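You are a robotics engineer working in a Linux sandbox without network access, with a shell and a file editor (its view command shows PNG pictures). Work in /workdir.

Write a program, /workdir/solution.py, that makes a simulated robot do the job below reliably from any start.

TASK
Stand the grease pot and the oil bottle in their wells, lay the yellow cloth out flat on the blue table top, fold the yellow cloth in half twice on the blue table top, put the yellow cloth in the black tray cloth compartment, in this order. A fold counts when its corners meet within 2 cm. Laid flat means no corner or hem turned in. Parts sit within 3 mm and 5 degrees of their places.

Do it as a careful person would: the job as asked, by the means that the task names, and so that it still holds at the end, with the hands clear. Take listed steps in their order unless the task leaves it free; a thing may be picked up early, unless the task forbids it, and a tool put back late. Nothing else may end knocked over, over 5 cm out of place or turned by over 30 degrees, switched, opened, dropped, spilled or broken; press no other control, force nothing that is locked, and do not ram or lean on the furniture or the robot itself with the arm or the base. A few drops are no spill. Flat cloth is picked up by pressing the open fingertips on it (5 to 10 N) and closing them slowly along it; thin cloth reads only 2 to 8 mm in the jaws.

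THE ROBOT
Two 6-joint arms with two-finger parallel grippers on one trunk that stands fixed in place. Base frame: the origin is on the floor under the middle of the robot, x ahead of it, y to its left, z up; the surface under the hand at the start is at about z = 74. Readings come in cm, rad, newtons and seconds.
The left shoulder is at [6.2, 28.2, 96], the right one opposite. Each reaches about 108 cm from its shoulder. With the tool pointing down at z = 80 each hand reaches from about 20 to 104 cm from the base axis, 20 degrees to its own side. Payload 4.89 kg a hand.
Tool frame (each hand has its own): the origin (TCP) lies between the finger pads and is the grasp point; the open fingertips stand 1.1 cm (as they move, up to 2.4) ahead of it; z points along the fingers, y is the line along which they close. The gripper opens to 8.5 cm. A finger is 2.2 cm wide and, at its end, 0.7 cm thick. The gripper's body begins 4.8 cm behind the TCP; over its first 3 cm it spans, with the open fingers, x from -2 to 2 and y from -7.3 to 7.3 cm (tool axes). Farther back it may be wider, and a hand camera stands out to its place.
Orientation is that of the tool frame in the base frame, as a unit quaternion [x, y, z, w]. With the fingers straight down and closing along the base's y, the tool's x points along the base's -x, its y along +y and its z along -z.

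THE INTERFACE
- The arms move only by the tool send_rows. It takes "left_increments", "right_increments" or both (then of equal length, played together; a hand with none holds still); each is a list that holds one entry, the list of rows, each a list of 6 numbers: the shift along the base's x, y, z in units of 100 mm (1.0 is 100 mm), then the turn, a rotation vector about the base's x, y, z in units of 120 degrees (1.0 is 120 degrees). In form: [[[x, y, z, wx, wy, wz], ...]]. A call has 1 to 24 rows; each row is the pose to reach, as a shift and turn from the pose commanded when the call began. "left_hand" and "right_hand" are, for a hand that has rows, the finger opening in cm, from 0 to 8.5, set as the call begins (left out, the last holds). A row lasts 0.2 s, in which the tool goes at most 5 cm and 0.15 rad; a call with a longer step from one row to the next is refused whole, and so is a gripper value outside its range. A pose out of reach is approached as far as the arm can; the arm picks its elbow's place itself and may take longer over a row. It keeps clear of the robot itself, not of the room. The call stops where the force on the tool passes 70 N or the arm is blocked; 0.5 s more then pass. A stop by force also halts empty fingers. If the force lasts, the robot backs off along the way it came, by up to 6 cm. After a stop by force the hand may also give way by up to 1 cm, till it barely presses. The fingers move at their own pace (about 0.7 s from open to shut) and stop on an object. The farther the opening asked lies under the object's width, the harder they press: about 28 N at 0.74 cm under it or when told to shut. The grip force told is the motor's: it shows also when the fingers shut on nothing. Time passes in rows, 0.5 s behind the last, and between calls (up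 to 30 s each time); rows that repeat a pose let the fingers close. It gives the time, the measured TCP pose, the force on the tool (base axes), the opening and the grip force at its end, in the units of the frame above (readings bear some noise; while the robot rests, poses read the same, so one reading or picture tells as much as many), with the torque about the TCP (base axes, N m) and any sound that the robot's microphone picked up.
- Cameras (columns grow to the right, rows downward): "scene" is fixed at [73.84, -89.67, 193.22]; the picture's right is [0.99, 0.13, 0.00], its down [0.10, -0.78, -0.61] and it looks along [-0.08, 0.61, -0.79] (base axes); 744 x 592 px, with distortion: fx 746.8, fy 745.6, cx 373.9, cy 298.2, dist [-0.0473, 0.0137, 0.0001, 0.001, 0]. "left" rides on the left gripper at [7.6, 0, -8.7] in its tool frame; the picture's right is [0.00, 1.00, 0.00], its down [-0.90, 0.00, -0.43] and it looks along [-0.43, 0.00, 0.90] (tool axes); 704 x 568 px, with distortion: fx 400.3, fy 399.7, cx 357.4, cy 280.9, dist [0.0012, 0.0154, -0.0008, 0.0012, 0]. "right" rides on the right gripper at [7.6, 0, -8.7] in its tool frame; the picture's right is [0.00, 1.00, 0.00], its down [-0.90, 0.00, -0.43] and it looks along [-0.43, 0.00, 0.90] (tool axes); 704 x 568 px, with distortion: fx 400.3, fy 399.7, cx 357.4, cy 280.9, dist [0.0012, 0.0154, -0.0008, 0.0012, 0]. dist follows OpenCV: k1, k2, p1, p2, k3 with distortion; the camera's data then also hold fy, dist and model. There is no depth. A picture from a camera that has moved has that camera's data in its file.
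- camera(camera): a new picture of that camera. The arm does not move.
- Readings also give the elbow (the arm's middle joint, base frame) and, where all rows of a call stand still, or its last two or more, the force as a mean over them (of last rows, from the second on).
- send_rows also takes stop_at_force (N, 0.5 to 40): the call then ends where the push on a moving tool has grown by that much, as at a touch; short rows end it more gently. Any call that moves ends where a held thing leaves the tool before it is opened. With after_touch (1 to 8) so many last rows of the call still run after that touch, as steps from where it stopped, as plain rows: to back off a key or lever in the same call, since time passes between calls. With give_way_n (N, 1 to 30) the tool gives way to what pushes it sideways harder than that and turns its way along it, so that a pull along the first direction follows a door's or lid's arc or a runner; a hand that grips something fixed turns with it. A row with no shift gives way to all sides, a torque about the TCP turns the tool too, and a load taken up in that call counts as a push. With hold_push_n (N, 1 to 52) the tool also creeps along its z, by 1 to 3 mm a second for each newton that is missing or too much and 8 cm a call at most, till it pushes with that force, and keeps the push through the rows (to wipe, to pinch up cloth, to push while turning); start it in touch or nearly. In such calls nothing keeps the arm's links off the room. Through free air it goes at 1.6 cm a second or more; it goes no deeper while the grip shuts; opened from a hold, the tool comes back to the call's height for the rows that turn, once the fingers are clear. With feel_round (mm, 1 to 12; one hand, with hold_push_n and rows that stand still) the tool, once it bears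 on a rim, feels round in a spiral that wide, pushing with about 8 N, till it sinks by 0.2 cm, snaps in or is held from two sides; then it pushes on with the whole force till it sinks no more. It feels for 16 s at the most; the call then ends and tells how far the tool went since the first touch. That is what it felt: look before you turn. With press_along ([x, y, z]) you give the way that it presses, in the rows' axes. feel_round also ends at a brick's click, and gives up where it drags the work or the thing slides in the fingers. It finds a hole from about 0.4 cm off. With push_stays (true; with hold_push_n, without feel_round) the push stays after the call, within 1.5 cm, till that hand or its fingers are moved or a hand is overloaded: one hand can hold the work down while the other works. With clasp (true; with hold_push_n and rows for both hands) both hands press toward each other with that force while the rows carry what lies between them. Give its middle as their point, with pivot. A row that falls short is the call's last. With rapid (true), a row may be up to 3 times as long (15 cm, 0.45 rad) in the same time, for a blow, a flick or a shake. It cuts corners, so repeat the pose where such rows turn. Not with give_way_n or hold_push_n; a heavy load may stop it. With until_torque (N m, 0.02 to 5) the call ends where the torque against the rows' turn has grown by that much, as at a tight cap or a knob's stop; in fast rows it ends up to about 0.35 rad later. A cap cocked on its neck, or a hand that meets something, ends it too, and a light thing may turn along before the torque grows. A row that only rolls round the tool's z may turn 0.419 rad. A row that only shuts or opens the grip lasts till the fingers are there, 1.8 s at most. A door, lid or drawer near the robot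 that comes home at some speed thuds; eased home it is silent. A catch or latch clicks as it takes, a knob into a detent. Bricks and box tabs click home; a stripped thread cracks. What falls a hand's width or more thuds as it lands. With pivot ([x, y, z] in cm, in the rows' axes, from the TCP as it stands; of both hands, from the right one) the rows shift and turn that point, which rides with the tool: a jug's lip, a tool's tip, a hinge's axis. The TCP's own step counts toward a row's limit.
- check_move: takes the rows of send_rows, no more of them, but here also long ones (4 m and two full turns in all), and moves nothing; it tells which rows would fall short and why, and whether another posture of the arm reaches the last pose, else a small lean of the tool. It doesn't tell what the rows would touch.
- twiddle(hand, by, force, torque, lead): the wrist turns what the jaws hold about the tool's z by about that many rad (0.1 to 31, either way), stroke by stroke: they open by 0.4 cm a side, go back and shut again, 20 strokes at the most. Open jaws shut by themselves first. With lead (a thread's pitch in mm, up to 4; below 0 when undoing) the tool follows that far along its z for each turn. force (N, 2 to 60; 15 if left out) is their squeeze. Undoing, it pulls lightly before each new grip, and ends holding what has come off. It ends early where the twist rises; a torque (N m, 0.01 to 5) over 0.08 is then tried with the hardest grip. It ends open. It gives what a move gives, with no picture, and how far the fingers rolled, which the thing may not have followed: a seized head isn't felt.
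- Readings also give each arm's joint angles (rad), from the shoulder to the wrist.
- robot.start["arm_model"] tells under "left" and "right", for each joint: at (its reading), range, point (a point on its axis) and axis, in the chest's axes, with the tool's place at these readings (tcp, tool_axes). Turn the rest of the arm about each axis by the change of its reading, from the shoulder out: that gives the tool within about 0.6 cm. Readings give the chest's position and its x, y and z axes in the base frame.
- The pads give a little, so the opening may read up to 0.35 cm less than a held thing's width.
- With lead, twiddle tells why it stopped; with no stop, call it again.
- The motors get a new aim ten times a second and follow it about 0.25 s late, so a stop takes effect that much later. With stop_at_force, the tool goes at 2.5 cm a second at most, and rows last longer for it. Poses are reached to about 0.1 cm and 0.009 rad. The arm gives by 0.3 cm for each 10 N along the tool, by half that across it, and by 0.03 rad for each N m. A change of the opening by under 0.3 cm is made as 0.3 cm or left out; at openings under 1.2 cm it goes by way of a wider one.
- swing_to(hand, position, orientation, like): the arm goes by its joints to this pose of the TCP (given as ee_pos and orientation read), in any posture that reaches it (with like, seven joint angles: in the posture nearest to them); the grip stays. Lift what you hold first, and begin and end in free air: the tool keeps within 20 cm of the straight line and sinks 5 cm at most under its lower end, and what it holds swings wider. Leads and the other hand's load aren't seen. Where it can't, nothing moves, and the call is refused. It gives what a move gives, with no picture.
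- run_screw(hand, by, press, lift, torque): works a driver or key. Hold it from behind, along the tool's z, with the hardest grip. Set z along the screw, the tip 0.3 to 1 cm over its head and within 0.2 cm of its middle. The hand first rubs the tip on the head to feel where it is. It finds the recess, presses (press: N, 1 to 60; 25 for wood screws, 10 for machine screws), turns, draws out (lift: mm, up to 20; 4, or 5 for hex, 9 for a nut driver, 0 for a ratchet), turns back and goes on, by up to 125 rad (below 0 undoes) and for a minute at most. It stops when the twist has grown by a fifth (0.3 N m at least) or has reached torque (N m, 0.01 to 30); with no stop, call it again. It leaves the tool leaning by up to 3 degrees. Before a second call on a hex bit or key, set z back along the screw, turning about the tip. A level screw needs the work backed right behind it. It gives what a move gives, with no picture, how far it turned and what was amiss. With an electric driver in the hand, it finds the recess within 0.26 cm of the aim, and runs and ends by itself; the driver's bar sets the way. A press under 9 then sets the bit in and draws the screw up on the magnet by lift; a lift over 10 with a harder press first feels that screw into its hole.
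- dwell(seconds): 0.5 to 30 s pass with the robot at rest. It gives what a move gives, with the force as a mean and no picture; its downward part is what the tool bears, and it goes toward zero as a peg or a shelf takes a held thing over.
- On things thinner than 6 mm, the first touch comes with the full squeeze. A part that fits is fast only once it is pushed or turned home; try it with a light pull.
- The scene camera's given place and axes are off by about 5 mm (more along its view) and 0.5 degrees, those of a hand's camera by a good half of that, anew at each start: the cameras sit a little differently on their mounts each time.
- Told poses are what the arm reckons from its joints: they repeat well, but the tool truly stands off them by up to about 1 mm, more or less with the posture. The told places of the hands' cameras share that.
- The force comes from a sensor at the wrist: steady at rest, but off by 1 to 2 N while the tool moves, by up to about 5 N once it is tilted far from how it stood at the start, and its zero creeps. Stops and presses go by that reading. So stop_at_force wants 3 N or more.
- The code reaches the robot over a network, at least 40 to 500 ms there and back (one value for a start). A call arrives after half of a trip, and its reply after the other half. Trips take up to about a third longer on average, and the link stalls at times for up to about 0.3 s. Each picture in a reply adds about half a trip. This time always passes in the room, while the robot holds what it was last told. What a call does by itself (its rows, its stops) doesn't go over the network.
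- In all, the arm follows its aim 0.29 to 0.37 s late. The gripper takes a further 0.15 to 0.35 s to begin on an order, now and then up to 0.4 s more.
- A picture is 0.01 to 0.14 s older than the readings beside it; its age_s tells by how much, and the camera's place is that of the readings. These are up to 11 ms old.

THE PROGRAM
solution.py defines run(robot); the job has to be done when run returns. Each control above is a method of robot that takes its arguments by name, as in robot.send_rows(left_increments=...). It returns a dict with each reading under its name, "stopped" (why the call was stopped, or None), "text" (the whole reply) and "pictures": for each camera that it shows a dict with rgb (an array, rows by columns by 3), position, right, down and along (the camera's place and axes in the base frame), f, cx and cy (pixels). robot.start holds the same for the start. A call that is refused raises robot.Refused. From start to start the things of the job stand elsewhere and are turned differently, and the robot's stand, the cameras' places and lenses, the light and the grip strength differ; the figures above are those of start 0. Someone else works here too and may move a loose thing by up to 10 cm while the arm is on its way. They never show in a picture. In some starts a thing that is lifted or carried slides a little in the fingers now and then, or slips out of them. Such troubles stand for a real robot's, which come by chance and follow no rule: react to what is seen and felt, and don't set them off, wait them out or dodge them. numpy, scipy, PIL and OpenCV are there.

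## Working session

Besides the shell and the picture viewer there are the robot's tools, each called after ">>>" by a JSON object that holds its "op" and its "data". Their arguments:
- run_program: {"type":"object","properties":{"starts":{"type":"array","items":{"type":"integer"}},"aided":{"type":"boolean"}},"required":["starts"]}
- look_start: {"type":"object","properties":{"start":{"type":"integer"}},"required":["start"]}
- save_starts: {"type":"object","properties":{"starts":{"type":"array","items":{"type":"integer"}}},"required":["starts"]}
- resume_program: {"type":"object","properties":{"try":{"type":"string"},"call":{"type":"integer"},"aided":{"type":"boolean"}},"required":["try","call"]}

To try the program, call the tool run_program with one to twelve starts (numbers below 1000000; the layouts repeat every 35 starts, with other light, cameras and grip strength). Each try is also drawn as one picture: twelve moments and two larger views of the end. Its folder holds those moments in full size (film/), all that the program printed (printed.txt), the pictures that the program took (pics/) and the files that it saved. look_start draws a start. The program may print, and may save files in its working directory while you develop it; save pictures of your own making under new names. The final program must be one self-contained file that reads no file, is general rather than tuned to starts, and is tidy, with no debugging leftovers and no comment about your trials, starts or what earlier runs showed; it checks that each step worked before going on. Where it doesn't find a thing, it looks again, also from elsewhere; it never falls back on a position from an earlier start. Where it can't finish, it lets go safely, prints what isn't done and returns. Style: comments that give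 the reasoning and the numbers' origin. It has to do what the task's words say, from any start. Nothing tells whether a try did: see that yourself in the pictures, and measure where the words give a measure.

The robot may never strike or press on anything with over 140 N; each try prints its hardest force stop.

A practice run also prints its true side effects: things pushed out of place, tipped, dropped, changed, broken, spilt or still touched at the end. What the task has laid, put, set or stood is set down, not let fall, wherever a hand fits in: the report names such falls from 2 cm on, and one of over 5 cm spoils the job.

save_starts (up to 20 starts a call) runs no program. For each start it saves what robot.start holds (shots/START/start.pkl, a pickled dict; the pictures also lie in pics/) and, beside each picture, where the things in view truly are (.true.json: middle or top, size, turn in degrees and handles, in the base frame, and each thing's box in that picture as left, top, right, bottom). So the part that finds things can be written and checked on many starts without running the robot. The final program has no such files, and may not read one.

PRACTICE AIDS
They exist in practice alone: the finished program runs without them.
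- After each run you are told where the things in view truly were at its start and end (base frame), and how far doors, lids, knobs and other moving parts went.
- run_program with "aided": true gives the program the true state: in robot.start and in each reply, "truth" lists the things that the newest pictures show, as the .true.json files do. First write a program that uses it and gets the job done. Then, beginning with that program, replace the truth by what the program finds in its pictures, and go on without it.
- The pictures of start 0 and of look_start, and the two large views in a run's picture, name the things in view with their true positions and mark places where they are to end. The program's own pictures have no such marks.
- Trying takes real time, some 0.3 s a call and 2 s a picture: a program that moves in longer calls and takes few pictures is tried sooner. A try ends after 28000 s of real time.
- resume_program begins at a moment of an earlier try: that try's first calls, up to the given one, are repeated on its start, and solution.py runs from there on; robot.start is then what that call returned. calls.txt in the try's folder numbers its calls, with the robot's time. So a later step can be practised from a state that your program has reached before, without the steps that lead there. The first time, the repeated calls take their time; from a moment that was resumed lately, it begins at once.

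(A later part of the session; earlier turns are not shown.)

```bash
cd /workdir; cat dev/f_fold.py
```

```text
# ---------------------------------------------------------------------------
# Folding. Both hands pinch one side of the cloth at its ends, carry it over in
# an arc and lay it on the other side, whose corners they look at on the way.
# ---------------------------------------------------------------------------

HALF = CLOTH_SIDE / 2
LAYER = 0.125  # what each layer adds to the height at which the outline is seen


class End(NamedTuple):
    """One end of the side that is carried over."""
    start: np.ndarray  # the corner that is pinched
    goal: np.ndarray   # the corner that it is to meet
    aside: np.ndarray  # outwards, along the side
    inset: float       # of the pinch, from the corner along the side
    spare: float       # how much further than the pinched length the corner reaches, once it is smoothed
    pinches: tuple


class Fold(NamedTuple):
    ends: dict   # by hand
    grips: dict
    way: np.ndarray
    lean: float  # of the fingers as they let go

    def releases(self, shifts=None):
        """Where the hands let go, if the goals have moved by shifts."""
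        places, starts = [], [grip.poses()[1][:2] for grip in self.grips.values()]
        for (hand, end), start in zip(self.ends.items(), starts):
            reach = self.grips[hand].pinches[0].holds + end.spare
            places.append(end.goal + ((start - end.start) @ end.aside) * end.aside - reach * self.way + (shifts[hand] if shifts else 0))
        # A hem that is pulled taut between the hands would spring back when let go.
        excess = max(dist(*places) - dist(*starts) + 0.4, 0) * unit(places[1] - places[0])
        return dict(zip(self.ends, (places[0] + excess / 2, places[1] - excess / 2)))

    def arcs(self, shifts=None):
        """The poses from grip to release. The cloth hangs straight under the fingers, so that it drags nothing along."""
        arcs, low = {}, release_height(self.lean)
        for hand, release in self.releases(shifts).items():
            grip = self.grips[hand].poses()[1]
            top = dist(grip[:2], release) / 2 - 1.5
            splay = (grip[4:] @ left_of(self.way)) * left_of(self.way)
            stations = [(0.02, 1.8, 0), (0.2, 0.45 * top, 0), (0.46, top, 0), (0.55, top - 0.5, 0.2),
                        (0.8, low + 0.4 * (top - low), 0.8), (1, low, 1)]
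            arcs[hand] = [within_reach(hand, pose(grip[:2] + share * (release - grip[:2]), TABLE_Z + z, grip[3],
                                                  splay - leaning * self.lean * self.way)) for share, z, leaning in stations]
        return arcs


def plan_fold(bench, ends):
    """Which hand takes which end, and how. Where the ends are close, the hands splay to keep their wrists apart."""
    way, plans = unit(sum(end.goal - end.start for end in ends)), []
    splays = [(0, 0), (0, 0.2), (0, 0.3), (0, 0.4), (0, 0.5), (0, 0.6), (0.1, 0.6), (0.2, 0.6), (0.3, 0.6)]
    for hands, turns, splay in itertools.product((HANDS, HANDS[::-1]), itertools.product((-1, 0, 1), repeat=2), splays):
        grips = {hand: Grip(hand, end.start - end.inset * end.aside, way, -end.aside, closing_along(way, turn * np.pi), end.pinches, by)
                 for hand, end, turn, by in zip(hands, ends, turns, splay)}
        poses = {hand: grip.poses() for hand, grip in grips.items()}
        if passable(bench, poses, 0):
            cost = sum((9 if grip.pinches[0] is SCOOP else 3) * abs(poses[hand][0][4:] @ grip.along)
                       + 0.3 * (towards(grip.yaw) @ grip.along < 0) for hand, grip in grips.items())
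            plans += [(cost - 2 * lean, Fold(dict(zip(hands, ends)), grips, way, lean)) for lean in LEANS]
    for _, fold in sorted(plans, key=lambda plan: plan[0]):
        if passable(bench, fold.arcs(), 0.5):
            log('FOLD plan', list(fold.grips), fold.lean, [g.poses()[0][3:].round(2).tolist() for g in fold.grips.values()], [a[-1][4:].round(2).tolist() for a in fold.arcs().values()])  # DEV
            return fold
    raise Trouble("the cloth lies out of reach for folding")


def shift_of(bench, hand, end, way):
    """How far the goal has moved (the pinch drags the cloth along), as the hand sees it; None if it does not."""
    view = TopView(bench.shoot(hand), end.goal, 10, CLOTH_Z + 0.1, 20)
    along, aside = (view.places - end.goal) @ way, (view.places - end.goal) @ end.aside
    cloth = cv2.morphologyEx(view.yellow().astype(np.uint8), cv2.MORPH_OPEN, disc(2)) > 0
    near_end = cloth & (aside > -2.5)
    if near_end.sum() < view.scale**2:
        return None
    shift = np.array([along[near_end].max(), 0])
    shift[1] = aside[cloth & (along > shift[0] - 1.5)].max()
    just_past = (np.abs(along - shift[0]) < 0.5) & (np.abs(aside - shift[1]) < 0.5)
    log('SHIFT', hand, shift.round(2), view.seen[just_past].all())  # DEV
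    return shift @ [way, end.aside] if np.abs(shift).max() < 3 and view.seen[just_past].all() else None


def carry_over(bench, fold):
    body = bench.body
    body.carry({hand: poses[:-1] for hand, poses in fold.arcs().items()}, speed=1.5)
    shifts = {hand: shift_of(bench, hand, end, fold.way) for hand, end in fold.ends.items()}
    seen = [shift for shift in shifts.values() if shift is not None] + [np.zeros(2)]
    arcs = fold.arcs({hand: seen[0] if shift is None else shift for hand, shift in shifts.items()})
    body.carry({hand: poses[-1:] for hand, poses in arcs.items()}, speed=1)
    log('HELD', [(body.gap(h), body.force(h).round(1).tolist()) for h in fold.ends])  # DEV
    let_go_of_hem(body, HANDS, fold.way)


def find_folded(bench, near, layers):
    return find_cloth(bench, near, 38, TABLE_Z + LAYER * layers)


def is_folded(cloth, layers):
    """Whether the outline is the rectangle that so many layers make, with no flap turned back on it.

    A layer that ends 2 cm off the others makes the rectangle 1 cm wider. The creases take up to 1.3 cm.
    """
    if not is_neat(cloth):
        return False
    quad = Quadrangle(cloth)
    excess = np.sort(quad.sides) - [HALF, HALF, 4 * HALF / layers, 4 * HALF / layers]
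    log('FOLDED?', layers, excess.round(1), quad.missing.round(1), quad.dents.round(1), 'ridges', len(ridges_of(cloth, 1)), len(ridges_of(cloth, 2)))  # DEV
    return (excess.min() > -1.5 and excess.max() < 1.8 and quad.missing.max() < 1.5 and quad.dents.max() < 1.2
            and len(ridges_of(cloth, 2)) < 150)


def smooth_fold(bench, near, way, layers):
    """Smooths the corners that the pinches have creased, and whatever else stands up along that side; gives the outline."""
    cloth = find_folded(bench, near, layers)
    report(f'carried{layers}', cloth)  # DEV
    for first in (True, False, False):
        if not is_neat(cloth):
            break
        right, left = Quadrangle(cloth).facing(way)[:2]
        along = unit(left - right)
        ridges = (ridges_of(cloth, 1.2) - right) @ np.array([along, left_of(along)]).T  # along the side, back from it
        ridges = ridges[ridges[:, 1] < 8]
        if not first and len(ridges) < 60:
            break
        places = [1.05, dist(left, right) - 1.05]
        if not first:
            places = [np.clip(ridges[np.argmax(ridges[:, 1]), 0], *places)]
        for place in places:
            behind = ridges[np.abs(ridges[:, 0] - place) < 2.5, 1].max(initial=0) + 0.7
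            log('SWEEP', round(place, 1), round(behind, 1), len(ridges))  # DEV
            smooth(bench, right + place * along, way, max(behind, 3.5))
        cloth = find_folded(bench, cloth.middle, layers)
        report(f'smoothed{layers}', cloth)  # DEV
    return cloth


def fold_in_half(bench, cloth, way, layers):
    """Folds the cloth, which has so many layers, along way; gives its outline afterwards.

    Seen along way, the second fold has the cloth's corners on its right and the first crease on its left.
    Pressing level on those two loose corners, the outer finger would pass over the lower one, so they are scooped.
    """
    single = (PLAIN, LEANING, SCOOP)
    for _ in range(3):
        right_goal, left_goal, left, right = Quadrangle(cloth).facing(way)
        aside = unit(right + right_goal - left - left_goal)
        ends = [End(right, right_goal, aside, 1.3, 0.0, single), End(left, left_goal, -aside, 1.3, 0.0, single)]
        if layers == 2:
            ends = [ends[0]._replace(inset=1.5, spare=0.3, pinches=(SCOOP,) * 3), ends[1]._replace(spare=0.3)]
        fold = plan_fold(bench, ends)
        grips = take(bench, cloth, fold.grips)
        if grips:
            carry_over(bench, fold._replace(grips=grips))
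            cloth = smooth_fold(bench, (cloth.middle + (right_goal + left_goal) / 2) / 2, fold.way, 2 * layers)
            if not is_folded(cloth, 2 * layers):
                raise Trouble("the corners of a fold do not meet")
            return cloth
        cloth = find_cloth(bench, cloth.middle) if layers == 1 else find_folded(bench, cloth.middle, layers)
        if not (unevenness(cloth) <= 1 if layers == 1 else is_folded(cloth, layers)):
            break
    raise Trouble("the cloth's corners cannot be pinched up for a fold")


# ---------------------------------------------------------------------------
# Putting the packet away. Pinched from above it would open, so one hand pins
# it while the other slides a finger under its folded edge, the nose; by that
# it is drawn over the tray's wall.
# ---------------------------------------------------------------------------

BITE = 3.6  # how far the fingers reach over and under the nose


def take_by_nose(bench, cloth):
    """Grips the packet's nose with the left hand; gives the way in which the nose points, or None."""
    body, gap, pin_gap = bench.body, 3.0, 5.0
    quad = Quadrangle(cloth)
    corners = quad.facing(bench.tray.axes[1])
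    out = -left_of(unit(corners[1] - corners[0]))
    offsets = cloth.outline - quad.middle
    nose = quad.middle + out * np.max(offsets[np.abs(offsets @ left_of(out)) < 1.5] @ out)

    def wedge(inside, z=TABLE_Z, aside=0.0):
        """The pose with the lower finger's outer edge so far under the nose, at height z."""
        reach, short = gap / 2 + 0.7, tips_short(gap)
        return pose(nose + aside * left_of(out) - (inside + reach * np.cos(lean) + short * np.sin(lean)) * out,
                    z + reach * np.sin(lean) - short * np.cos(lean), closing_along(out, 0), -lean * out)

    for lean in (0.85, 0.8, 0.75, 0.7):  # as flat as leaves the wrist clear of the bottle
        pin = within_reach("right", pose(nose - 6 * out, TABLE_Z, closing_along(left_of(out), heading(out)), (1.15 - lean) * out))
        if passable(bench, {"left": [wedge(-2), wedge(BITE)], "right": [pin, pin]}, 0.4):
            break
    else:
        raise Trouble("the folded cloth lies out of reach")
    if not hover(bench, cloth, {"right": raised(pin, 10), "left": wedge(-4, TABLE_Z + 8)}, {"right": pin_gap, "left": gap}):
        return None
    body.move({"right": raised(pin, 3 - tips_short(pin_gap))})
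    body.move({"right": raised(pin, -1.5)}, speed=0.5, stop_at_force=4)
    body.stay(["right"], 2, hold_push_n=4, push_stays=True)
    body.move({"left": wedge(-2, TABLE_Z + 1)})
    body.move({"left": wedge(-2, TABLE_Z - 1)}, speed=0.5, stop_at_force=3)
    z = body.at("left")[2] - wedge(-2, 0)[2] + 0.05
    # Sawing from side to side, the finger works its way under the nose instead of pushing it.
    body.follow({"left": [wedge(-2, z)] + [wedge(inside, z, 0.9 * (-1)**k * (0 < k < 12))
                                           for k, inside in enumerate(np.linspace(-0.7, BITE, 13))]}, speed=0.5)
    body.set_jaws({"left": 1.5})
    body.set_jaws({"left": 0})
    log('WEDGED', lean, body.gap('left'), body.squeeze('left'))  # DEV
    body.follow(bench.ways_to({"right": PARK["right"]})[0])
    if holding(body, ["left"]):
        return out
    let_go_of_nose(body, out)
    return None


def let_go_of_nose(body, out):
    body.set_jaws({"left": 2.5})
    off = body.at("left") + [*(1.5 * out), 0.5, 0, 0, 0]
    backwards = np.r_[-axes_of(off)[:, 2], 0, 0, 0]
    body.follow({"left": [off, off + 5 * backwards, raised(off + 6 * backwards, 5)]}, speed=1)


def draw_into_tray(bench, out):
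    """Draws the packet by its raised nose over the wall, with its open corners trailing, and lets go."""
    body, across, tail = bench.body, bench.tray.axes[1], HALF - BITE
    start = body.at("left")
    flat = np.linalg.norm(start[4:])
    stations = [(-4, 5, flat), (tail - 1, 5, flat), (tail + 1, 4.5, flat - 0.05), (tail + 2.85, 1.9, 0.7)]  # past the wall, height, lean
    way = [start + [*(0.3 * out), 1.5, 0, 0, 0], pose(start[:2] + 3 * out, TABLE_Z + 5, start[3], start[4:])]
    way += [pose(bench.tray.point((0, TRAY_LOW[1] + past)), TABLE_Z + z, closing_along(across, start[3]), -lean * across)
            for past, z, lean in stations]
    body.carry({"left": way}, speed=1)
    body.picture('left', 'down'); stack('down')  # DEV
    let_go_of_nose(body, across)


def put_away(bench, cloth):
    for _ in range(3):
        for part in PARTS:  # measures anew where they and the tray stand
            in_well(bench, bench.nearer(bench.tray.origin), part)
        cloth = find_folded(bench, cloth.middle, 4)
        if not is_folded(cloth, 4):
            break
        out = take_by_nose(bench, cloth)
        if out is not None:
            draw_into_tray(bench, out)
            cloth = find_cloth(bench, bench.tray.origin, 38, TRAY_FLOOR + 4 * LAYER)
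            stack('drawn')  # DEV
            if is_neat(cloth):  # on the way the loose corners have risen again
                right, left = Quadrangle(cloth).facing(-bench.tray.axes[1])[:2]
                smooth(bench, right + 1.05 * unit(left - right), -bench.tray.axes[1])
            bench.find_tray(bench.nearer(bench.tray.origin))
            cloth = find_cloth(bench, bench.tray.origin, 38, TRAY_FLOOR + 4 * LAYER)
            log('IN TRAY', bench.tray.local(cloth.outline).min(0).round(1), bench.tray.local(cloth.outline).max(0).round(1)); stack('end')  # DEV
            if is_folded(cloth, 4) and bench.tray.inside(cloth.outline).min() > -0.2:
                return
            break
    raise Trouble("the cloth does not come to lie folded in its compartment")
```

```bash
cd /workdir; cat dev/e_cloth.py
```

```text
# ---------------------------------------------------------------------------
# Seeing the cloth: its outline, its corners, and the ridges on it.
# ---------------------------------------------------------------------------

CLOTH_SIDE = 31.3  # as it lies, from top views
CLOTH_Z = TABLE_Z + 0.15
AHEAD = np.array([1.0, 0.0])


def cloth_in(bench, shot, near, size=70, z=CLOTH_Z):
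    """The cloth's outline in the shot, or None. The bounds keep the cork top and the bottle out."""
    view = TopView(shot, near, size, z, 10)
    mask = view.yellow() & view.within(bench.low - 4, bench.high - [0, 1.5])
    patches = view.patches(cv2.morphologyEx(mask.astype(np.uint8), cv2.MORPH_OPEN, disc(1)), 60, join=0.4)
    return patches[0] if patches else None


def find_cloth(bench, near, height=46, z=CLOTH_Z):
    """The cloth's whole outline, seen from nearly straight above."""
    middle = (bench.low + bench.high) / 2
    elsewhere = [middle + offset for offset in ((0, -10), (-12, 15), (15, 10), (0, -25))]
    for attempt in range(7):
        # The picture reaches less far towards the robot than past the fingers.
        shot = bench.look(bench.nearer(near), near - [height / 20, 0], height)
        cloth = cloth_in(bench, shot, near, 90 if attempt else 70, z)
        if cloth is not None and cloth.whole and dist(cloth.middle, near) < 8:
            return cloth
        if cloth is None:
            near, height = elsewhere[attempt % len(elsewhere)], 58
        else:
            near, height = cloth.box.mean(0), height if cloth.whole else min(height + 7, 62)
    raise Trouble("the cloth is not to be seen in full")


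def lies_as_seen(bench, hand, cloth, xy):
    """Whether the hand's camera shows no bare table round xy where the outline has cloth."""
    view = TopView(bench.shoot(hand), xy, 30, CLOTH_Z, 4)
    margin = 1.0 if is_neat(cloth) else 2.5  # a heap hides table behind it
    return np.sum(view.inside(cloth, margin) & view.hued(185, 230, 0.1)) < 5 * view.scale**2


def ridges_of(cloth, margin):
    """The places, so far inside the outline, where the shade changes steeply; each stands for a square millimetre.

    On smooth cloth the brightness changes by under a half in a cm; at the edge of a flap by more than its whole.
    """
    view = cloth.view
    shade = cv2.GaussianBlur(np.log(view.rgb.sum(axis=2) + 0.05), (0, 0), 1.2)
    return view.places[view.inside(cloth, margin) & (np.hypot(*np.gradient(shade)) * view.scale > 0.8)]


def evenly(outline, step=0.1):
    """The outline, anticlockwise, in equal steps."""
    ring = outline if cv2.contourArea(outline.astype(np.float32), True) > 0 else outline[::-1]
    ring = np.mean([np.roll(ring, k, axis=0) for k in (-1, 0, 1)], axis=0)
    ring = np.vstack([ring, ring[:1]])
    along = np.r_[0, np.cumsum(np.linalg.norm(np.diff(ring, axis=0), axis=1))]
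    marks = np.arange(0, along[-1], step)
    return np.column_stack([np.interp(marks, along, column) for column in ring.T])


def line_through(points):
    """A point on the best line, its direction (from the first point to the last), and the scatter."""
    middle = points.mean(0)
    _, spreads, axes = np.linalg.svd(points - middle, full_matrices=False)
    return middle, axes[0] * np.sign(axes[0] @ (points[-1] - points[0])), spreads[1] / np.sqrt(len(points))


def crossing(a, b):
    """Where two lines from line_through meet."""
    return a[0] + a[1] * ((b[0] - a[0]) @ left_of(b[1])) / (a[1] @ left_of(b[1]))


class Corner(NamedTuple):
    tip: np.ndarray
    inwards: np.ndarray
    doubt: float  # about 1 for a true corner lying flat, 5 or more for a fold


def corners_of(cloth):
    """The outline's pointed places. A true corner has straight hems at right angles and a sharp tip."""
    ring = evenly(cloth.outline)
    back, ahead = (np.roll(ring, k, axis=0) - ring for k in (20, -20))
    angles = (np.arctan2(back[:, 1], back[:, 0]) - np.arctan2(ahead[:, 1], ahead[:, 0])) % (2 * np.pi)
    corners = []
    for k in np.flatnonzero(angles < 2.45):
        if angles[k] > np.take(angles, range(k - 18, k + 19), mode="wrap").min():
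            continue
        hems = [line_through(np.take(ring, k + way * np.arange(5, 36), axis=0, mode="wrap")) for way in (-1, 1)]
        angle = np.arccos(np.clip(hems[0][1] @ hems[1][1], -1, 1))
        blunt = dist(crossing(*hems), ring[k]) if 0.3 < angle < 2.7 else 1.5
        doubt = np.linalg.norm([(angle - np.pi / 2) / 0.14, blunt / 0.22, hems[0][2] / 0.06, hems[1][2] / 0.06])
        corners.append(Corner(ring[k], unit(unit(back[k]) + unit(ahead[k])), float(doubt)))
    # Any bulge will do where no corner can be had.
    for k in np.flatnonzero(angles < 3.1):
        if all(dist(ring[k], corner.tip) > 4 for corner in corners):
            corners.append(Corner(ring[k], unit(left_of(ahead[k] - back[k])), 12.0))
    return sorted(corners, key=lambda corner: corner.doubt)


class Quadrangle:
    """The four straight sides that fit an outline, and how far it falls short of each corner and strays from each side."""

    def __init__(self, patch):
        ring, lines, dents = evenly(patch.outline), [], []
        box = patch.box if cv2.contourArea(patch.box.astype(np.float32), True) > 0 else patch.box[::-1]
        marks = [np.argmin(np.linalg.norm(ring - corner, axis=1)) for corner in box]
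        for a, b in zip(marks, np.roll(marks, -1)):
            points = np.take(ring, np.arange(a, a + max((b - a) % len(ring), 24)), axis=0, mode="wrap")
            points = points[len(points) // 12:-len(points) // 12]
            lines.append(line_through(points))
            dents.append(np.abs((points - lines[-1][0]) @ left_of(lines[-1][1])).max())
        self.corners = np.array([crossing(lines[k - 1], lines[k]) for k in range(4)])  # anticlockwise
        self.middle, self.dents = self.corners.mean(0), np.array(dents)
        self.sides = np.linalg.norm(np.roll(self.corners, -1, axis=0) - self.corners, axis=1)
        self.missing = np.array([max(-patch.depth_of(corner), 0) for corner in self.corners])

    def facing(self, way):
        """The corners, anticlockwise from the right end of the side that faces this way."""
        sides = np.roll(self.corners, -1, axis=0) - self.corners
        return np.roll(self.corners, -np.argmax([unit(side) @ left_of(way) for side in sides]), axis=0)


def is_neat(cloth):
    return cloth.area > 0.88 * cloth.width * cloth.length


def is_open(cloth):
    return cloth.area > 0.9 * CLOTH_SIDE**2 and is_neat(cloth)


def unevenness(cloth):
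    """1 or less where the cloth lies flat: all of it shows, with straight hems and four corners."""
    if not is_open(cloth):
        return np.inf
    quad = Quadrangle(cloth)
    log('QUAD', round(cloth.area), quad.sides.round(1), quad.missing.round(1), quad.dents.round(1), 'ridges', len(ridges_of(cloth, 1)), own_offsets(quad.corners))  # DEV
    shortfall = CLOTH_SIDE - quad.sides
    return max(quad.missing.max() / 1.2, quad.dents.max() / 0.7, shortfall.max() / 1.5, (shortfall[:2] + shortfall[2:]).max() / 1.6)


# ---------------------------------------------------------------------------
# Pinching the cloth up and smoothing it
# ---------------------------------------------------------------------------

EMPTY = 0.03  # empty jaws read 0, one layer 0.07 or more


class Pinch(NamedTuple):
    """A way to pinch up the cloth's edge."""
    gap: float      # of the jaws as they come down
    outside: float  # how far off the edge the outer finger then stands
    lean: float     # inwards, so that the outer finger runs on the table beside thick cloth
    slide: float    # inwards, before the jaws shut
    holds: float    # the length of cloth that it takes up


PLAIN = Pinch(2.6, 0.0, 0.0, 0.0, 2.6)
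LEANING = Pinch(3.2, 0.5, 0.1, 0.0, 2.7)
SCOOP = Pinch(3.5, 0.7, 0.2, 1.5, 3.3)  # takes loose layers together
DEEP = Pinch(4.0, -1.0, 0.0, 0.0, 5.0)


def closing_along(direction, prefer):
    """The yaw nearest to prefer at which the jaws close along direction."""
    return prefer + wrap(heading(direction) - np.pi / 2 - prefer, np.pi)


def tips_short(gap):
    """How far open fingertips stand behind shut ones; the fingers swing on 5.7 cm links."""
    return 5.7 - np.sqrt(5.7**2 - max(gap / 2 - 0.5, 0)**2)


def on_table(hand, xy, yaw, lean=(0.0, 0.0)):
    """A pinching pose; to reach far it leans only so that both fingertips still touch."""
    p = within_reach(hand, pose(xy, TABLE_Z, yaw, lean), towards(yaw), most=0.5)
    return raised(p, 1.1 * np.sin(np.linalg.norm(p[4:])))


class Grip(NamedTuple):
    """Where and how a hand pinches."""
    hand: str
    edge: np.ndarray     # the place on the cloth's edge
    inwards: np.ndarray  # from there into the cloth
    along: np.ndarray    # the edge, away from the corner
    yaw: float
    pinches: tuple       # the first is used, the others are in reserve
    splay: float = 0.0   # a lean along the edge

    def poses(self):
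        """Where the fingers come down, and where they shut."""
        pinch, closing = self.pinches[0], left_of(towards(self.yaw))
        closing = closing * np.sign(closing @ self.inwards)
        p = on_table(self.hand, self.edge + (pinch.gap / 2 - pinch.outside) * self.inwards, self.yaw, self.splay * self.along)
        # Leaning sideways, only the fingertips' corners touch, 1 cm from their middles.
        p[:2] += np.clip(p[4:] @ self.along / 0.15, 0, 1) * self.along
        p += [0, 0, pinch.gap / 2 * np.sin(pinch.lean), 0, *(pinch.lean * closing)]
        return p, p + [*(pinch.slide * closing), 0, 0, 0, 0]

    def possible(self, bench):
        return all(Arm(self.hand, p).fits and bench.room(self.hand, p, self.pinches[0].gap) > 0.1 for p in self.poses())


def passable(bench, ways, margin=1.0):
    """Whether the hands' poses are all in reach and clear of the room and of each other."""
    return (all(Arm(hand, p).fits and bench.room(hand, p) > margin for hand, way in ways.items() for p in way)
            and (len(ways) == 1 or min(map(clearance, ways["left"], ways["right"])) > margin))


def hover(bench, cloth, poses, jaws):
    """Takes the hands to these poses over the cloth; tells whether it still lies where it was seen."""
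    bench.travel(poses, jaws)
    if all(lies_as_seen(bench, hand, cloth, p[:2]) for hand, p in poses.items()):
        return True
    if dist(find_cloth(bench, cloth.middle).middle, cloth.middle) > 1:
        return False
    bench.travel(poses, jaws)
    return True


def holding(body, hands=HANDS):
    return [hand for hand in hands if body.gap(hand) > EMPTY]


def pinch_up(body, grips, push):
    """Presses the open fingertips on the cloth with push newtons, shuts them slowly and lifts them a little."""
    gaps = {grip.hand: grip.pinches[0].gap for grip in grips}
    poses = {grip.hand: grip.poses() for grip in grips}
    body.move({hand: raised(down, 1.4) for hand, (down, _) in poses.items()}, speed=3)
    body.move({hand: raised(down, -1.1) for hand, (down, _) in poses.items()}, speed=0.5, stop_at_force=4)
    body.stay(poses, 2, hold_push_n=push)
    if any(grip.pinches[0].slide for grip in grips):
        body.move({hand: body.at(hand) + shut - down for hand, (down, shut) in poses.items()}, speed=0.4, hold_push_n=5)
    for share in (0.5, 0):
        body.stay(poses, 2, {hand: 1.5 + share * (gap - 1.5) for hand, gap in gaps.items()}, hold_push_n=push + 1)
    body.set_jaws(dict.fromkeys(poses, 0))
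    first = [(body.gap(hand), body.squeeze(hand)) for hand in poses]  # DEV
    # On the table the fingertips may stick short of the full squeeze.
    body.follow({hand: [raised(body.at(hand), up) for up in (0.2, 1.5)] for hand in poses}, speed=0.2)
    log('PINCH', [(g.hand[0], 'PLSD'[(PLAIN, LEANING, SCOOP, DEEP).index(g.pinches[0])], f, body.gap(g.hand), body.squeeze(g.hand)) for g, f in zip(grips, first)])  # DEV


def next_try(bench, grip):
    """The grip with its next pinch, at the place where the hand's camera now shows the cloth's edge."""
    bench.body.move({grip.hand: raised(grip.poses()[0], 8)}, jaws={grip.hand: grip.pinches[1].gap})
    view = TopView(bench.shoot(grip.hand), grip.edge, 7, CLOTH_Z, 10)
    offsets = view.places[view.yellow()] - grip.edge
    depths = offsets[np.abs(offsets @ left_of(grip.inwards)) < 1] @ grip.inwards
    shift = np.percentile(depths, 2) if len(depths) > 100 else 0
    log('RETRY', grip.hand, round(shift, 2))  # DEV
    return grip._replace(edge=grip.edge + shift * grip.inwards, pinches=grip.pinches[1:])


def take(bench, cloth, grips):
    """Pinches the cloth up; a hand that comes up empty tries again. Gives the grips that hold, or None after letting go."""
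    body, grips = bench.body, dict(grips)
    if not hover(bench, cloth, {hand: raised(grip.poses()[0], 10) for hand, grip in grips.items()},
                 {hand: grip.pinches[0].gap for hand, grip in grips.items()}):
        return None
    pinch_up(body, grips.values(), 6)
    for hand in grips:
        while not holding(body, [hand]) and len(grips[hand].pinches) > 1:
            grips[hand] = next_try(bench, grips[hand])
            if grips[hand].possible(bench):
                pinch_up(body, [grips[hand]], 8)
            else:
                body.set_jaws({hand: 0})
    if len(holding(body, grips)) == len(grips):
        return grips
    body.set_jaws(dict.fromkeys(grips, 2.5))
    return None


def let_go_of_hem(body, hands, way):
    """Opens the hands just over the table and draws them off along way."""
    if any(body.at(hand)[2] > TABLE_Z + 4 for hand in hands):  # they have been held up on the way down
        body.move({hand: raised(body.at(hand), TABLE_Z + 2.8 - body.at(hand)[2]) for hand in hands}, speed=0.5, stop_at_force=5)
    body.set_jaws(dict.fromkeys(hands, 2.5))
    body.follow({hand: [within_reach(hand, body.at(hand) + [*(3.5 * way), up, 0, 0, 0]) for up in (0.3, 6)] for hand in hands}, speed=1.5)


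def smooth(bench, edge, out, stroke=3.5, bend=1.2):
    """Irons a turned-up tip outwards, up to edge, by opening the jaws on the cloth.

    The tip springs back unless it is bent a little the other way, so the fingers then close by bend and open again.
    """
    body, narrow, span = bench.body, 1.4, 3.6
    wide = min(narrow + stroke, OPEN)

    def at(hand, yaw, gap, back=0.0):
        """The pose with the outer finger so far back from the edge."""
        return on_table(hand, edge - (0.55 + back + gap / 2) * out, yaw)

    def work(p, gaps, push):
        """The hand shifts by half of each change in the jaws: the inner finger stays put and pins the cloth."""
        body.move({hand: raised(p, -1.5)}, speed=0.5, stop_at_force=4)
        body.stay([hand], 2, hold_push_n=push)
        for before, gap in zip(gaps, gaps[1:]):
            body.send({hand: [[*map(float, (gap - before) / 2 * out / 10), 0, 0, 0, 0]] * 3}, {hand: gap}, hold_push_n=push)

    choices = [(hand, closing_along(out, turn)) for hand in HANDS for turn in (-1.6, 1.6)]
    choices = [(hand, yaw) for hand, yaw in choices if all(
        Arm(hand, at(hand, yaw, gap)).fits and bench.room(hand, raised(at(hand, yaw, gap), 0.5), gap) > 0 for gap in (span, wide))]
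    log('SMOOTH', len(choices))  # DEV
    if not choices:
        return
    hand, yaw = min(choices, key=lambda choice: 10 * np.linalg.norm(at(*choice, span)[4:]) + 0.1 * abs(choice[1])
                    + Arm(choice[0], at(*choice, span)).stretch / 100)
    start, press = at(hand, yaw, narrow, wide - narrow), at(hand, yaw, span)
    bench.travel({hand: raised(start, 3), other(hand): PARK[other(hand)]}, {hand: narrow})
    work(start, np.linspace(narrow, wide, int(wide - narrow) + 2), 4)
    if bend:
        body.move({hand: raised(body.at(hand), 0.5)})
        body.move({hand: raised(press, body.at(hand)[2] - press[2])}, jaws={hand: span})
        work(press, (span, span - bend, span), 6)
    body.move({hand: raised(body.at(hand), 5)}, speed=2)


# ---------------------------------------------------------------------------
# Laying the cloth out. It is taken by two corners, hung up taut, and drawn
# down onto the table towards the robot. Where a grip was no true corner, the
# cloth still opens further and shows more corners for the next round.
# ---------------------------------------------------------------------------

LEANS = (0.6, 0.4, 0.2, 0.0)  # of fingers that lay a hem down, the best first
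TRUE_CORNER = 4  # the doubt up to which a corner is treated as a true one


def lane(bench, width=0.0):
    """Where so wide a cloth is laid down: from this far x to this near x, along this y.

    Nearer in than 46 cm the wrists crowd each other, the knuckles need 9 cm to the wall, and the
    folds need room beside the tray. A draw of 37 cm, more than the cloth's length, drags its far hem straight.
    """
    near = max(bench.low[0] + 8, 46)
    tray_side = bench.tray.point([TRAY_LOW, (TRAY_HIGH[0], TRAY_LOW[1])])[:, 1].min()
    return min(near + 37, bench.high[0] - 9), near, tray_side - max(22, width / 2 + 5)


def release_height(lean):
    """Upright fingers set down on the table would crease the cloth round their tips; leaning ones may go lower."""
    return 2.8 - 1.3 * lean


def grip_for_laying(hand, corner, partner, half_turns, skew):
    """A true corner is taken square to the hem that leads to its partner, with the outer finger just off that hem.

    Fingers that pull along the hem would hold it taut between them, and a pinch on the very tip creases it for good.
    """
    if corner.doubt > TRUE_CORNER:
        edge, inwards, along, pinches = corner.tip + 0.2 * corner.inwards, corner.inwards, np.zeros(2), (PLAIN, SCOOP, DEEP)
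    else:
        hems = [towards(heading(corner.inwards) + turn) for turn in (-np.pi / 4, np.pi / 4)]
        inwards, along = sorted(hems, key=lambda hem: hem @ (partner.tip - corner.tip))
        edge, pinches = corner.tip + 1.3 * along, (PLAIN, LEANING, SCOOP)
    return Grip(hand, edge, inwards, along, closing_along(inwards, half_turns * np.pi) + skew, pinches)


class Lay:
    """The way by which two grips hang the cloth up and lay it down towards the robot, with the hands abreast."""

    HEIGHT = 36  # the hanging cloth is just off the table

    def __init__(self, bench, cloth, corners, styles):
        """styles gives for each hand the half turns of its wrist, and how far its jaws are askew to the corner."""
        self.bench = bench
        self.far, self.near, _ = lane(bench)
        across = unit(corners[0].tip - corners[1].tip)
        inwards = left_of(across) * np.sign(left_of(across) @ (cloth.middle - corners[0].tip))
        self.turn = wrap(np.pi / 2 - heading(across))
        self.straight = is_open(cloth) and all(corner.doubt <= TRUE_CORNER for corner in corners)
        self.hold({hand: grip_for_laying(hand, corner, partner, *style)
                   for hand, corner, partner, style in zip(HANDS, corners, corners[::-1], styles)})
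        # In the air the pinched edges are turned to lie along the line between the hands.
        self.yaws = {hand: grip.yaw - skew + wrap(heading(inwards) - heading(grip.inwards), np.pi) + self.turn
                     for (hand, grip), (_, skew) in zip(self.grips.items(), styles)}
        self.cost = abs(self.turn) + 4 * sum(abs(skew) for _, skew in styles) + sum(
            0.3 * abs(p[3] - Arm(hand, p).bearing) + 0.5 * abs(self.yaws[hand] + SIDE[hand] * np.pi / 2)
            + 3 * np.linalg.norm(p[4:]) for hand, p in self.starts.items())

    def hold(self, grips):
        self.grips, self.starts = grips, {hand: grip.poses()[1] for hand, grip in grips.items()}
        self.width = dist(*(p[:2] for p in self.starts.values()))

    def abreast(self, width, stations):
        """Both hands' poses at these (x, height, lean), so far apart."""
        y = lane(self.bench, width)[2]
        return {hand: [within_reach(hand, pose((x, y + SIDE[hand] * width / 2), TABLE_Z + z, self.yaws[hand], (lean, 0)))
                       for x, z, lean in stations] for hand in HANDS}

    def up(self):
        start = np.mean([p[:2] for p in self.starts.values()], axis=0)
        end, ways = np.array([self.far - 8, lane(self.bench, self.width)[2]]), {hand: [] for hand in HANDS}
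        for share in np.linspace(0, 1, 9)[1:]:
            turned = np.clip((share - 0.25) / 0.75, 0, 1)
            across = towards(np.pi / 2 - self.turn * (1 - turned)) * (self.width / 2 - min(1, 4 * share))
            for hand, grip in self.starts.items():
                ways[hand].append(within_reach(hand, pose(
                    start + turned * (end - start) + SIDE[hand] * across, TABLE_Z + self.HEIGHT * min(1, 1.6 * share),
                    grip[3] + turned * (self.yaws[hand] - grip[3]))))
        return ways

    def down(self, width, lean=0.0):
        return self.abreast(width, [(self.far, 33, 0), (self.far - 4, 27.5, 0), ((self.far + self.near) / 2, 16, 0.2 * lean),
                                    (self.near + 6, 5, 0.9 * lean), (self.near, release_height(lean), lean)])

    def possible(self):
        return (all(grip.possible(self.bench) for grip in self.grips.values()) and clearance(*self.starts.values()) > 1
                and passable(self.bench, self.down(29)) and passable(self.bench, self.up()))


def plan_lay(bench, cloth, tried):
    """The lay by the likeliest pair of neighbouring corners that the hands can take. tried holds pairs of places."""
    pairs = []
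    for a, b in itertools.permutations(corners_of(cloth)[:14], 2):
        span, turn = dist(a.tip, b.tip), abs(wrap(np.pi / 2 - heading(a.tip - b.tip)))
        again = sum(all(min(dist(corner.tip, xy) for xy in places) < 3.5 for corner in (a, b)) for places in tried)
        if span > 12 and turn < 2.2:
            doubt = np.log(max(a.doubt, 1.5) * max(b.doubt, 1.5))
            # A pinch bends the tip under. Only on the cloth's other side can that be smoothed out.
            same_side = left_of(a.tip - b.tip) @ (cloth.middle - a.tip) < 0
            pairs.append((doubt - min(span, 31) / 20 + 2 * (span > CLOTH_SIDE + 1.5) + 1.2 * again + 0.2 * turn
                          + same_side * (3 if is_open(cloth) else 0.05), a, b))
    styles = list(itertools.product((-1, 0, 1), (-0.5, 0, 0.5)))
    for cost, a, b in sorted(pairs, key=lambda pair: pair[0]):
        lays = [Lay(bench, cloth, (a, b), both) for both in itertools.product(styles, repeat=2)]
        for lay in sorted(lays, key=lambda lay: lay.cost):
            if lay.possible():
                log('PAIR', round(cost, 2), [(c.tip.round(1).tolist(), round(c.doubt, 1), nearest_own(c.tip)) for c in (a, b)], round(lay.turn, 1), 'flip' * bool(left_of(a.tip - b.tip) @ (cloth.middle - a.tip) > 0))  # DEV
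                return lay
    return None


def spread(bench, lay):
    """Hangs the pinched cloth up, draws it taut and lays it down; gives the places where it was let go."""
    body, width = bench.body, lay.width - 0.3
    body.carry(lay.up(), speed=3)
    if len(holding(body)) == 2 and not lay.straight:
        body.follow(lay.abreast(lay.width, [(lay.far - 8, lay.HEIGHT, 0)]), speed=3)
        body.follow(lay.abreast(42, [(lay.far - 8, lay.HEIGHT, 0)]), speed=0.5, stop_at_force=3.5)
        width = dist(*(body.at(hand)[:2] for hand in HANDS)) - 0.8  # slack, so that the hem is not stretched
    lean = next((lean for lean in LEANS if passable(bench, lay.down(width, lean))), 0)
    log('TAUT', round(width, 1), [body.gap(hand) for hand in HANDS], lean, lay.straight)  # DEV
    down = lay.down(width, lean)
    if len(holding(body)) == 2:
        body.move({hand: way[0] for hand, way in down.items()}, speed=2)
        body.carry({hand: way[1:] for hand, way in down.items()}, speed=2.5)
        let_go_of_hem(body, HANDS, -AHEAD)
    elif holding(body):
        lay_alone(bench, holding(body)[0])
    else:
        body.set_jaws(dict.fromkeys(HANDS, OPEN))
    return [way[-1][:2] for way in down.values()]


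def lay_alone(bench, hand):
    """One hand lifts the cloth clear, even if it hangs by its diagonal, and lays it down in the lane."""
    body, (far, near, y), height = bench.body, lane(bench), TABLE_Z + 46
    body.set_jaws({other(hand): OPEN})
    body.follow(bench.ways_to({other(hand): PARK[other(hand)]})[0])
    now = body.at(hand)
    tops = [within_reach(hand, pose((x, y), height, now[3])) for x in np.linspace(far, near, 12)]
    top = next((p for p in tops if Arm(hand, p).fits), tops[-1])
    way = [*between(now, pose(now, height, now[3]), 4), top, *between(pose(top, TABLE_Z + 38, now[3]), pose((near, y), TABLE_Z + 2.8, now[3]), 4)]
    body.carry({hand: [within_reach(hand, p) for p in way]}, speed=3)
    let_go_of_hem(body, [hand], -AHEAD)


def fetch(bench, cloth):
    """Where no two corners can be had, one hand brings the cloth into the lane; it then shows other corners."""
    for corner in [*corners_of(cloth), Corner(cloth.middle, AHEAD, np.inf)]:
        for hand in (bench.nearer(corner.tip), other(bench.nearer(corner.tip))):
            yaw = closing_along(corner.inwards, Arm(hand, pose(corner.tip, TABLE_Z)).bearing)
            grip = Grip(hand, corner.tip, corner.inwards, np.zeros(2), yaw, (DEEP, SCOOP, DEEP))
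            if grip.possible(bench):
                log('FETCH', hand, corner)  # DEV
                bench.travel({other(hand): PARK[other(hand)]})
                if take(bench, cloth, {hand: grip}):
                    lay_alone(bench, hand)
                return
    raise Trouble("the cloth lies out of reach")


def tip_of(bench, corner, axes):
    """How far the cloth's tip falls short of corner, and how high it stands: from a view straight down and a slanting one.

    axes point outwards along the two hems.
    """
    out, reaches, slants, short = unit(axes.sum(0)), [], [], None
    for aside, slant in ((2, 0.0), (-10, 0.3)):
        shot = bench.look(bench.nearer(corner), corner + aside * out, 22, closing_along(out, 0), slant * out)
        cloth = cloth_in(bench, shot, corner - 3 * out, 20)
        if cloth is None:
            return np.inf, 0.0
        reaches.append(np.max((cloth.outline - corner) @ out))
        slants.append((corner - shot.place[:2]) @ out / (shot.place[2] - TABLE_Z))
        if short is None:  # hems are seldom quite straight, so the tip is measured against their last few cm
            offsets = (cloth.outline - corner) @ axes.T
            hems = [offsets[np.abs(offsets[:, 1 - k] + 3) < 1.5, k].max(initial=-9) for k in (0, 1)]
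            short = max(sum(hems) / np.sqrt(2), -0.8) - reaches[0]
    return short, (reaches[1] - reaches[0]) / (slants[1] - slants[0])


def settle_tips(bench, cloth):
    """Smooths the tips that stand up or lie turned over; gives the outline, and whether all four now lie flat."""
    open_tips, stroked, flat = [0, 1, 2, 3], set(), True
    for bend, share in ((1.2, 0), (1.4, 0.5), (1.5, 0), (1.5, 1), (0, 0)):
        corners = Quadrangle(cloth).facing(AHEAD)
        for k in list(open_tips):
            # Creases from a pinch run along the far or the near hem, so the first bend is square to these.
            axes = np.array([unit(corners[k] - corners[3 - k]), unit(corners[k] - corners[k ^ 1])])
            short, height = tip_of(bench, corners[k], axes)
            log('TIP', k, round(short, 2), round(height, 2), own_offsets([corners[k]]))  # DEV
            if height > 0.75 and bend:
                out = unit([1 - share, share] @ axes)
                edge = corners[k] - 1.05 * axes.sum(0) + (0.5 if share == 0.5 else 1.05) * out
                smooth(bench, edge, out, 3.5 + 2 * max(short - 0.8, 0), bend)
            elif 0.5 < short < 5 and k not in stroked and bend:
                stroked.add(k)
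                smooth(bench, corners[k] + axes.sum(0), unit(axes.sum(0)), 2 * short + 3, 0)
            else:
                open_tips.remove(k)
                flat = flat and short <= 0.6 and height < 1.1
        cloth = find_cloth(bench, cloth.middle)
        if not open_tips or not is_open(cloth):
            break
    return cloth, flat and not open_tips


def lay_flat(bench, anew):
    """Lays the cloth out; gives its outline. With anew it is laid at least once, even if it lies flat."""
    near, tried = (bench.low + bench.high) / 2 + [-5, -3], []
    for round_ in range(14):
        cloth = find_cloth(bench, near)
        log('CLOTH', round(cloth.area), cloth_truth(), [(round(c.doubt, 1), nearest_own(c.tip)) for c in corners_of(cloth) if c.doubt != 12])  # DEV
        if is_open(cloth) and (round_ or not anew):
            cloth, tips_flat = settle_tips(bench, cloth)
            if unevenness(cloth) <= 1 and tips_flat:
                return cloth
        near = cloth.middle
        lay = plan_lay(bench, cloth, tried) if len(tried) < 4 else None
        if lay is None:
            fetch(bench, cloth)
            tried = []
            continue
        grips = take(bench, cloth, lay.grips)
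        if grips:
            lay.hold(grips)
            tried = [spread(bench, lay)]
            near = np.mean(tried[0], axis=0) + 12.5 * AHEAD
        else:
            tried.append([p[:2] for p in lay.starts.values()])
    raise Trouble("the cloth does not come to lie flat")
```

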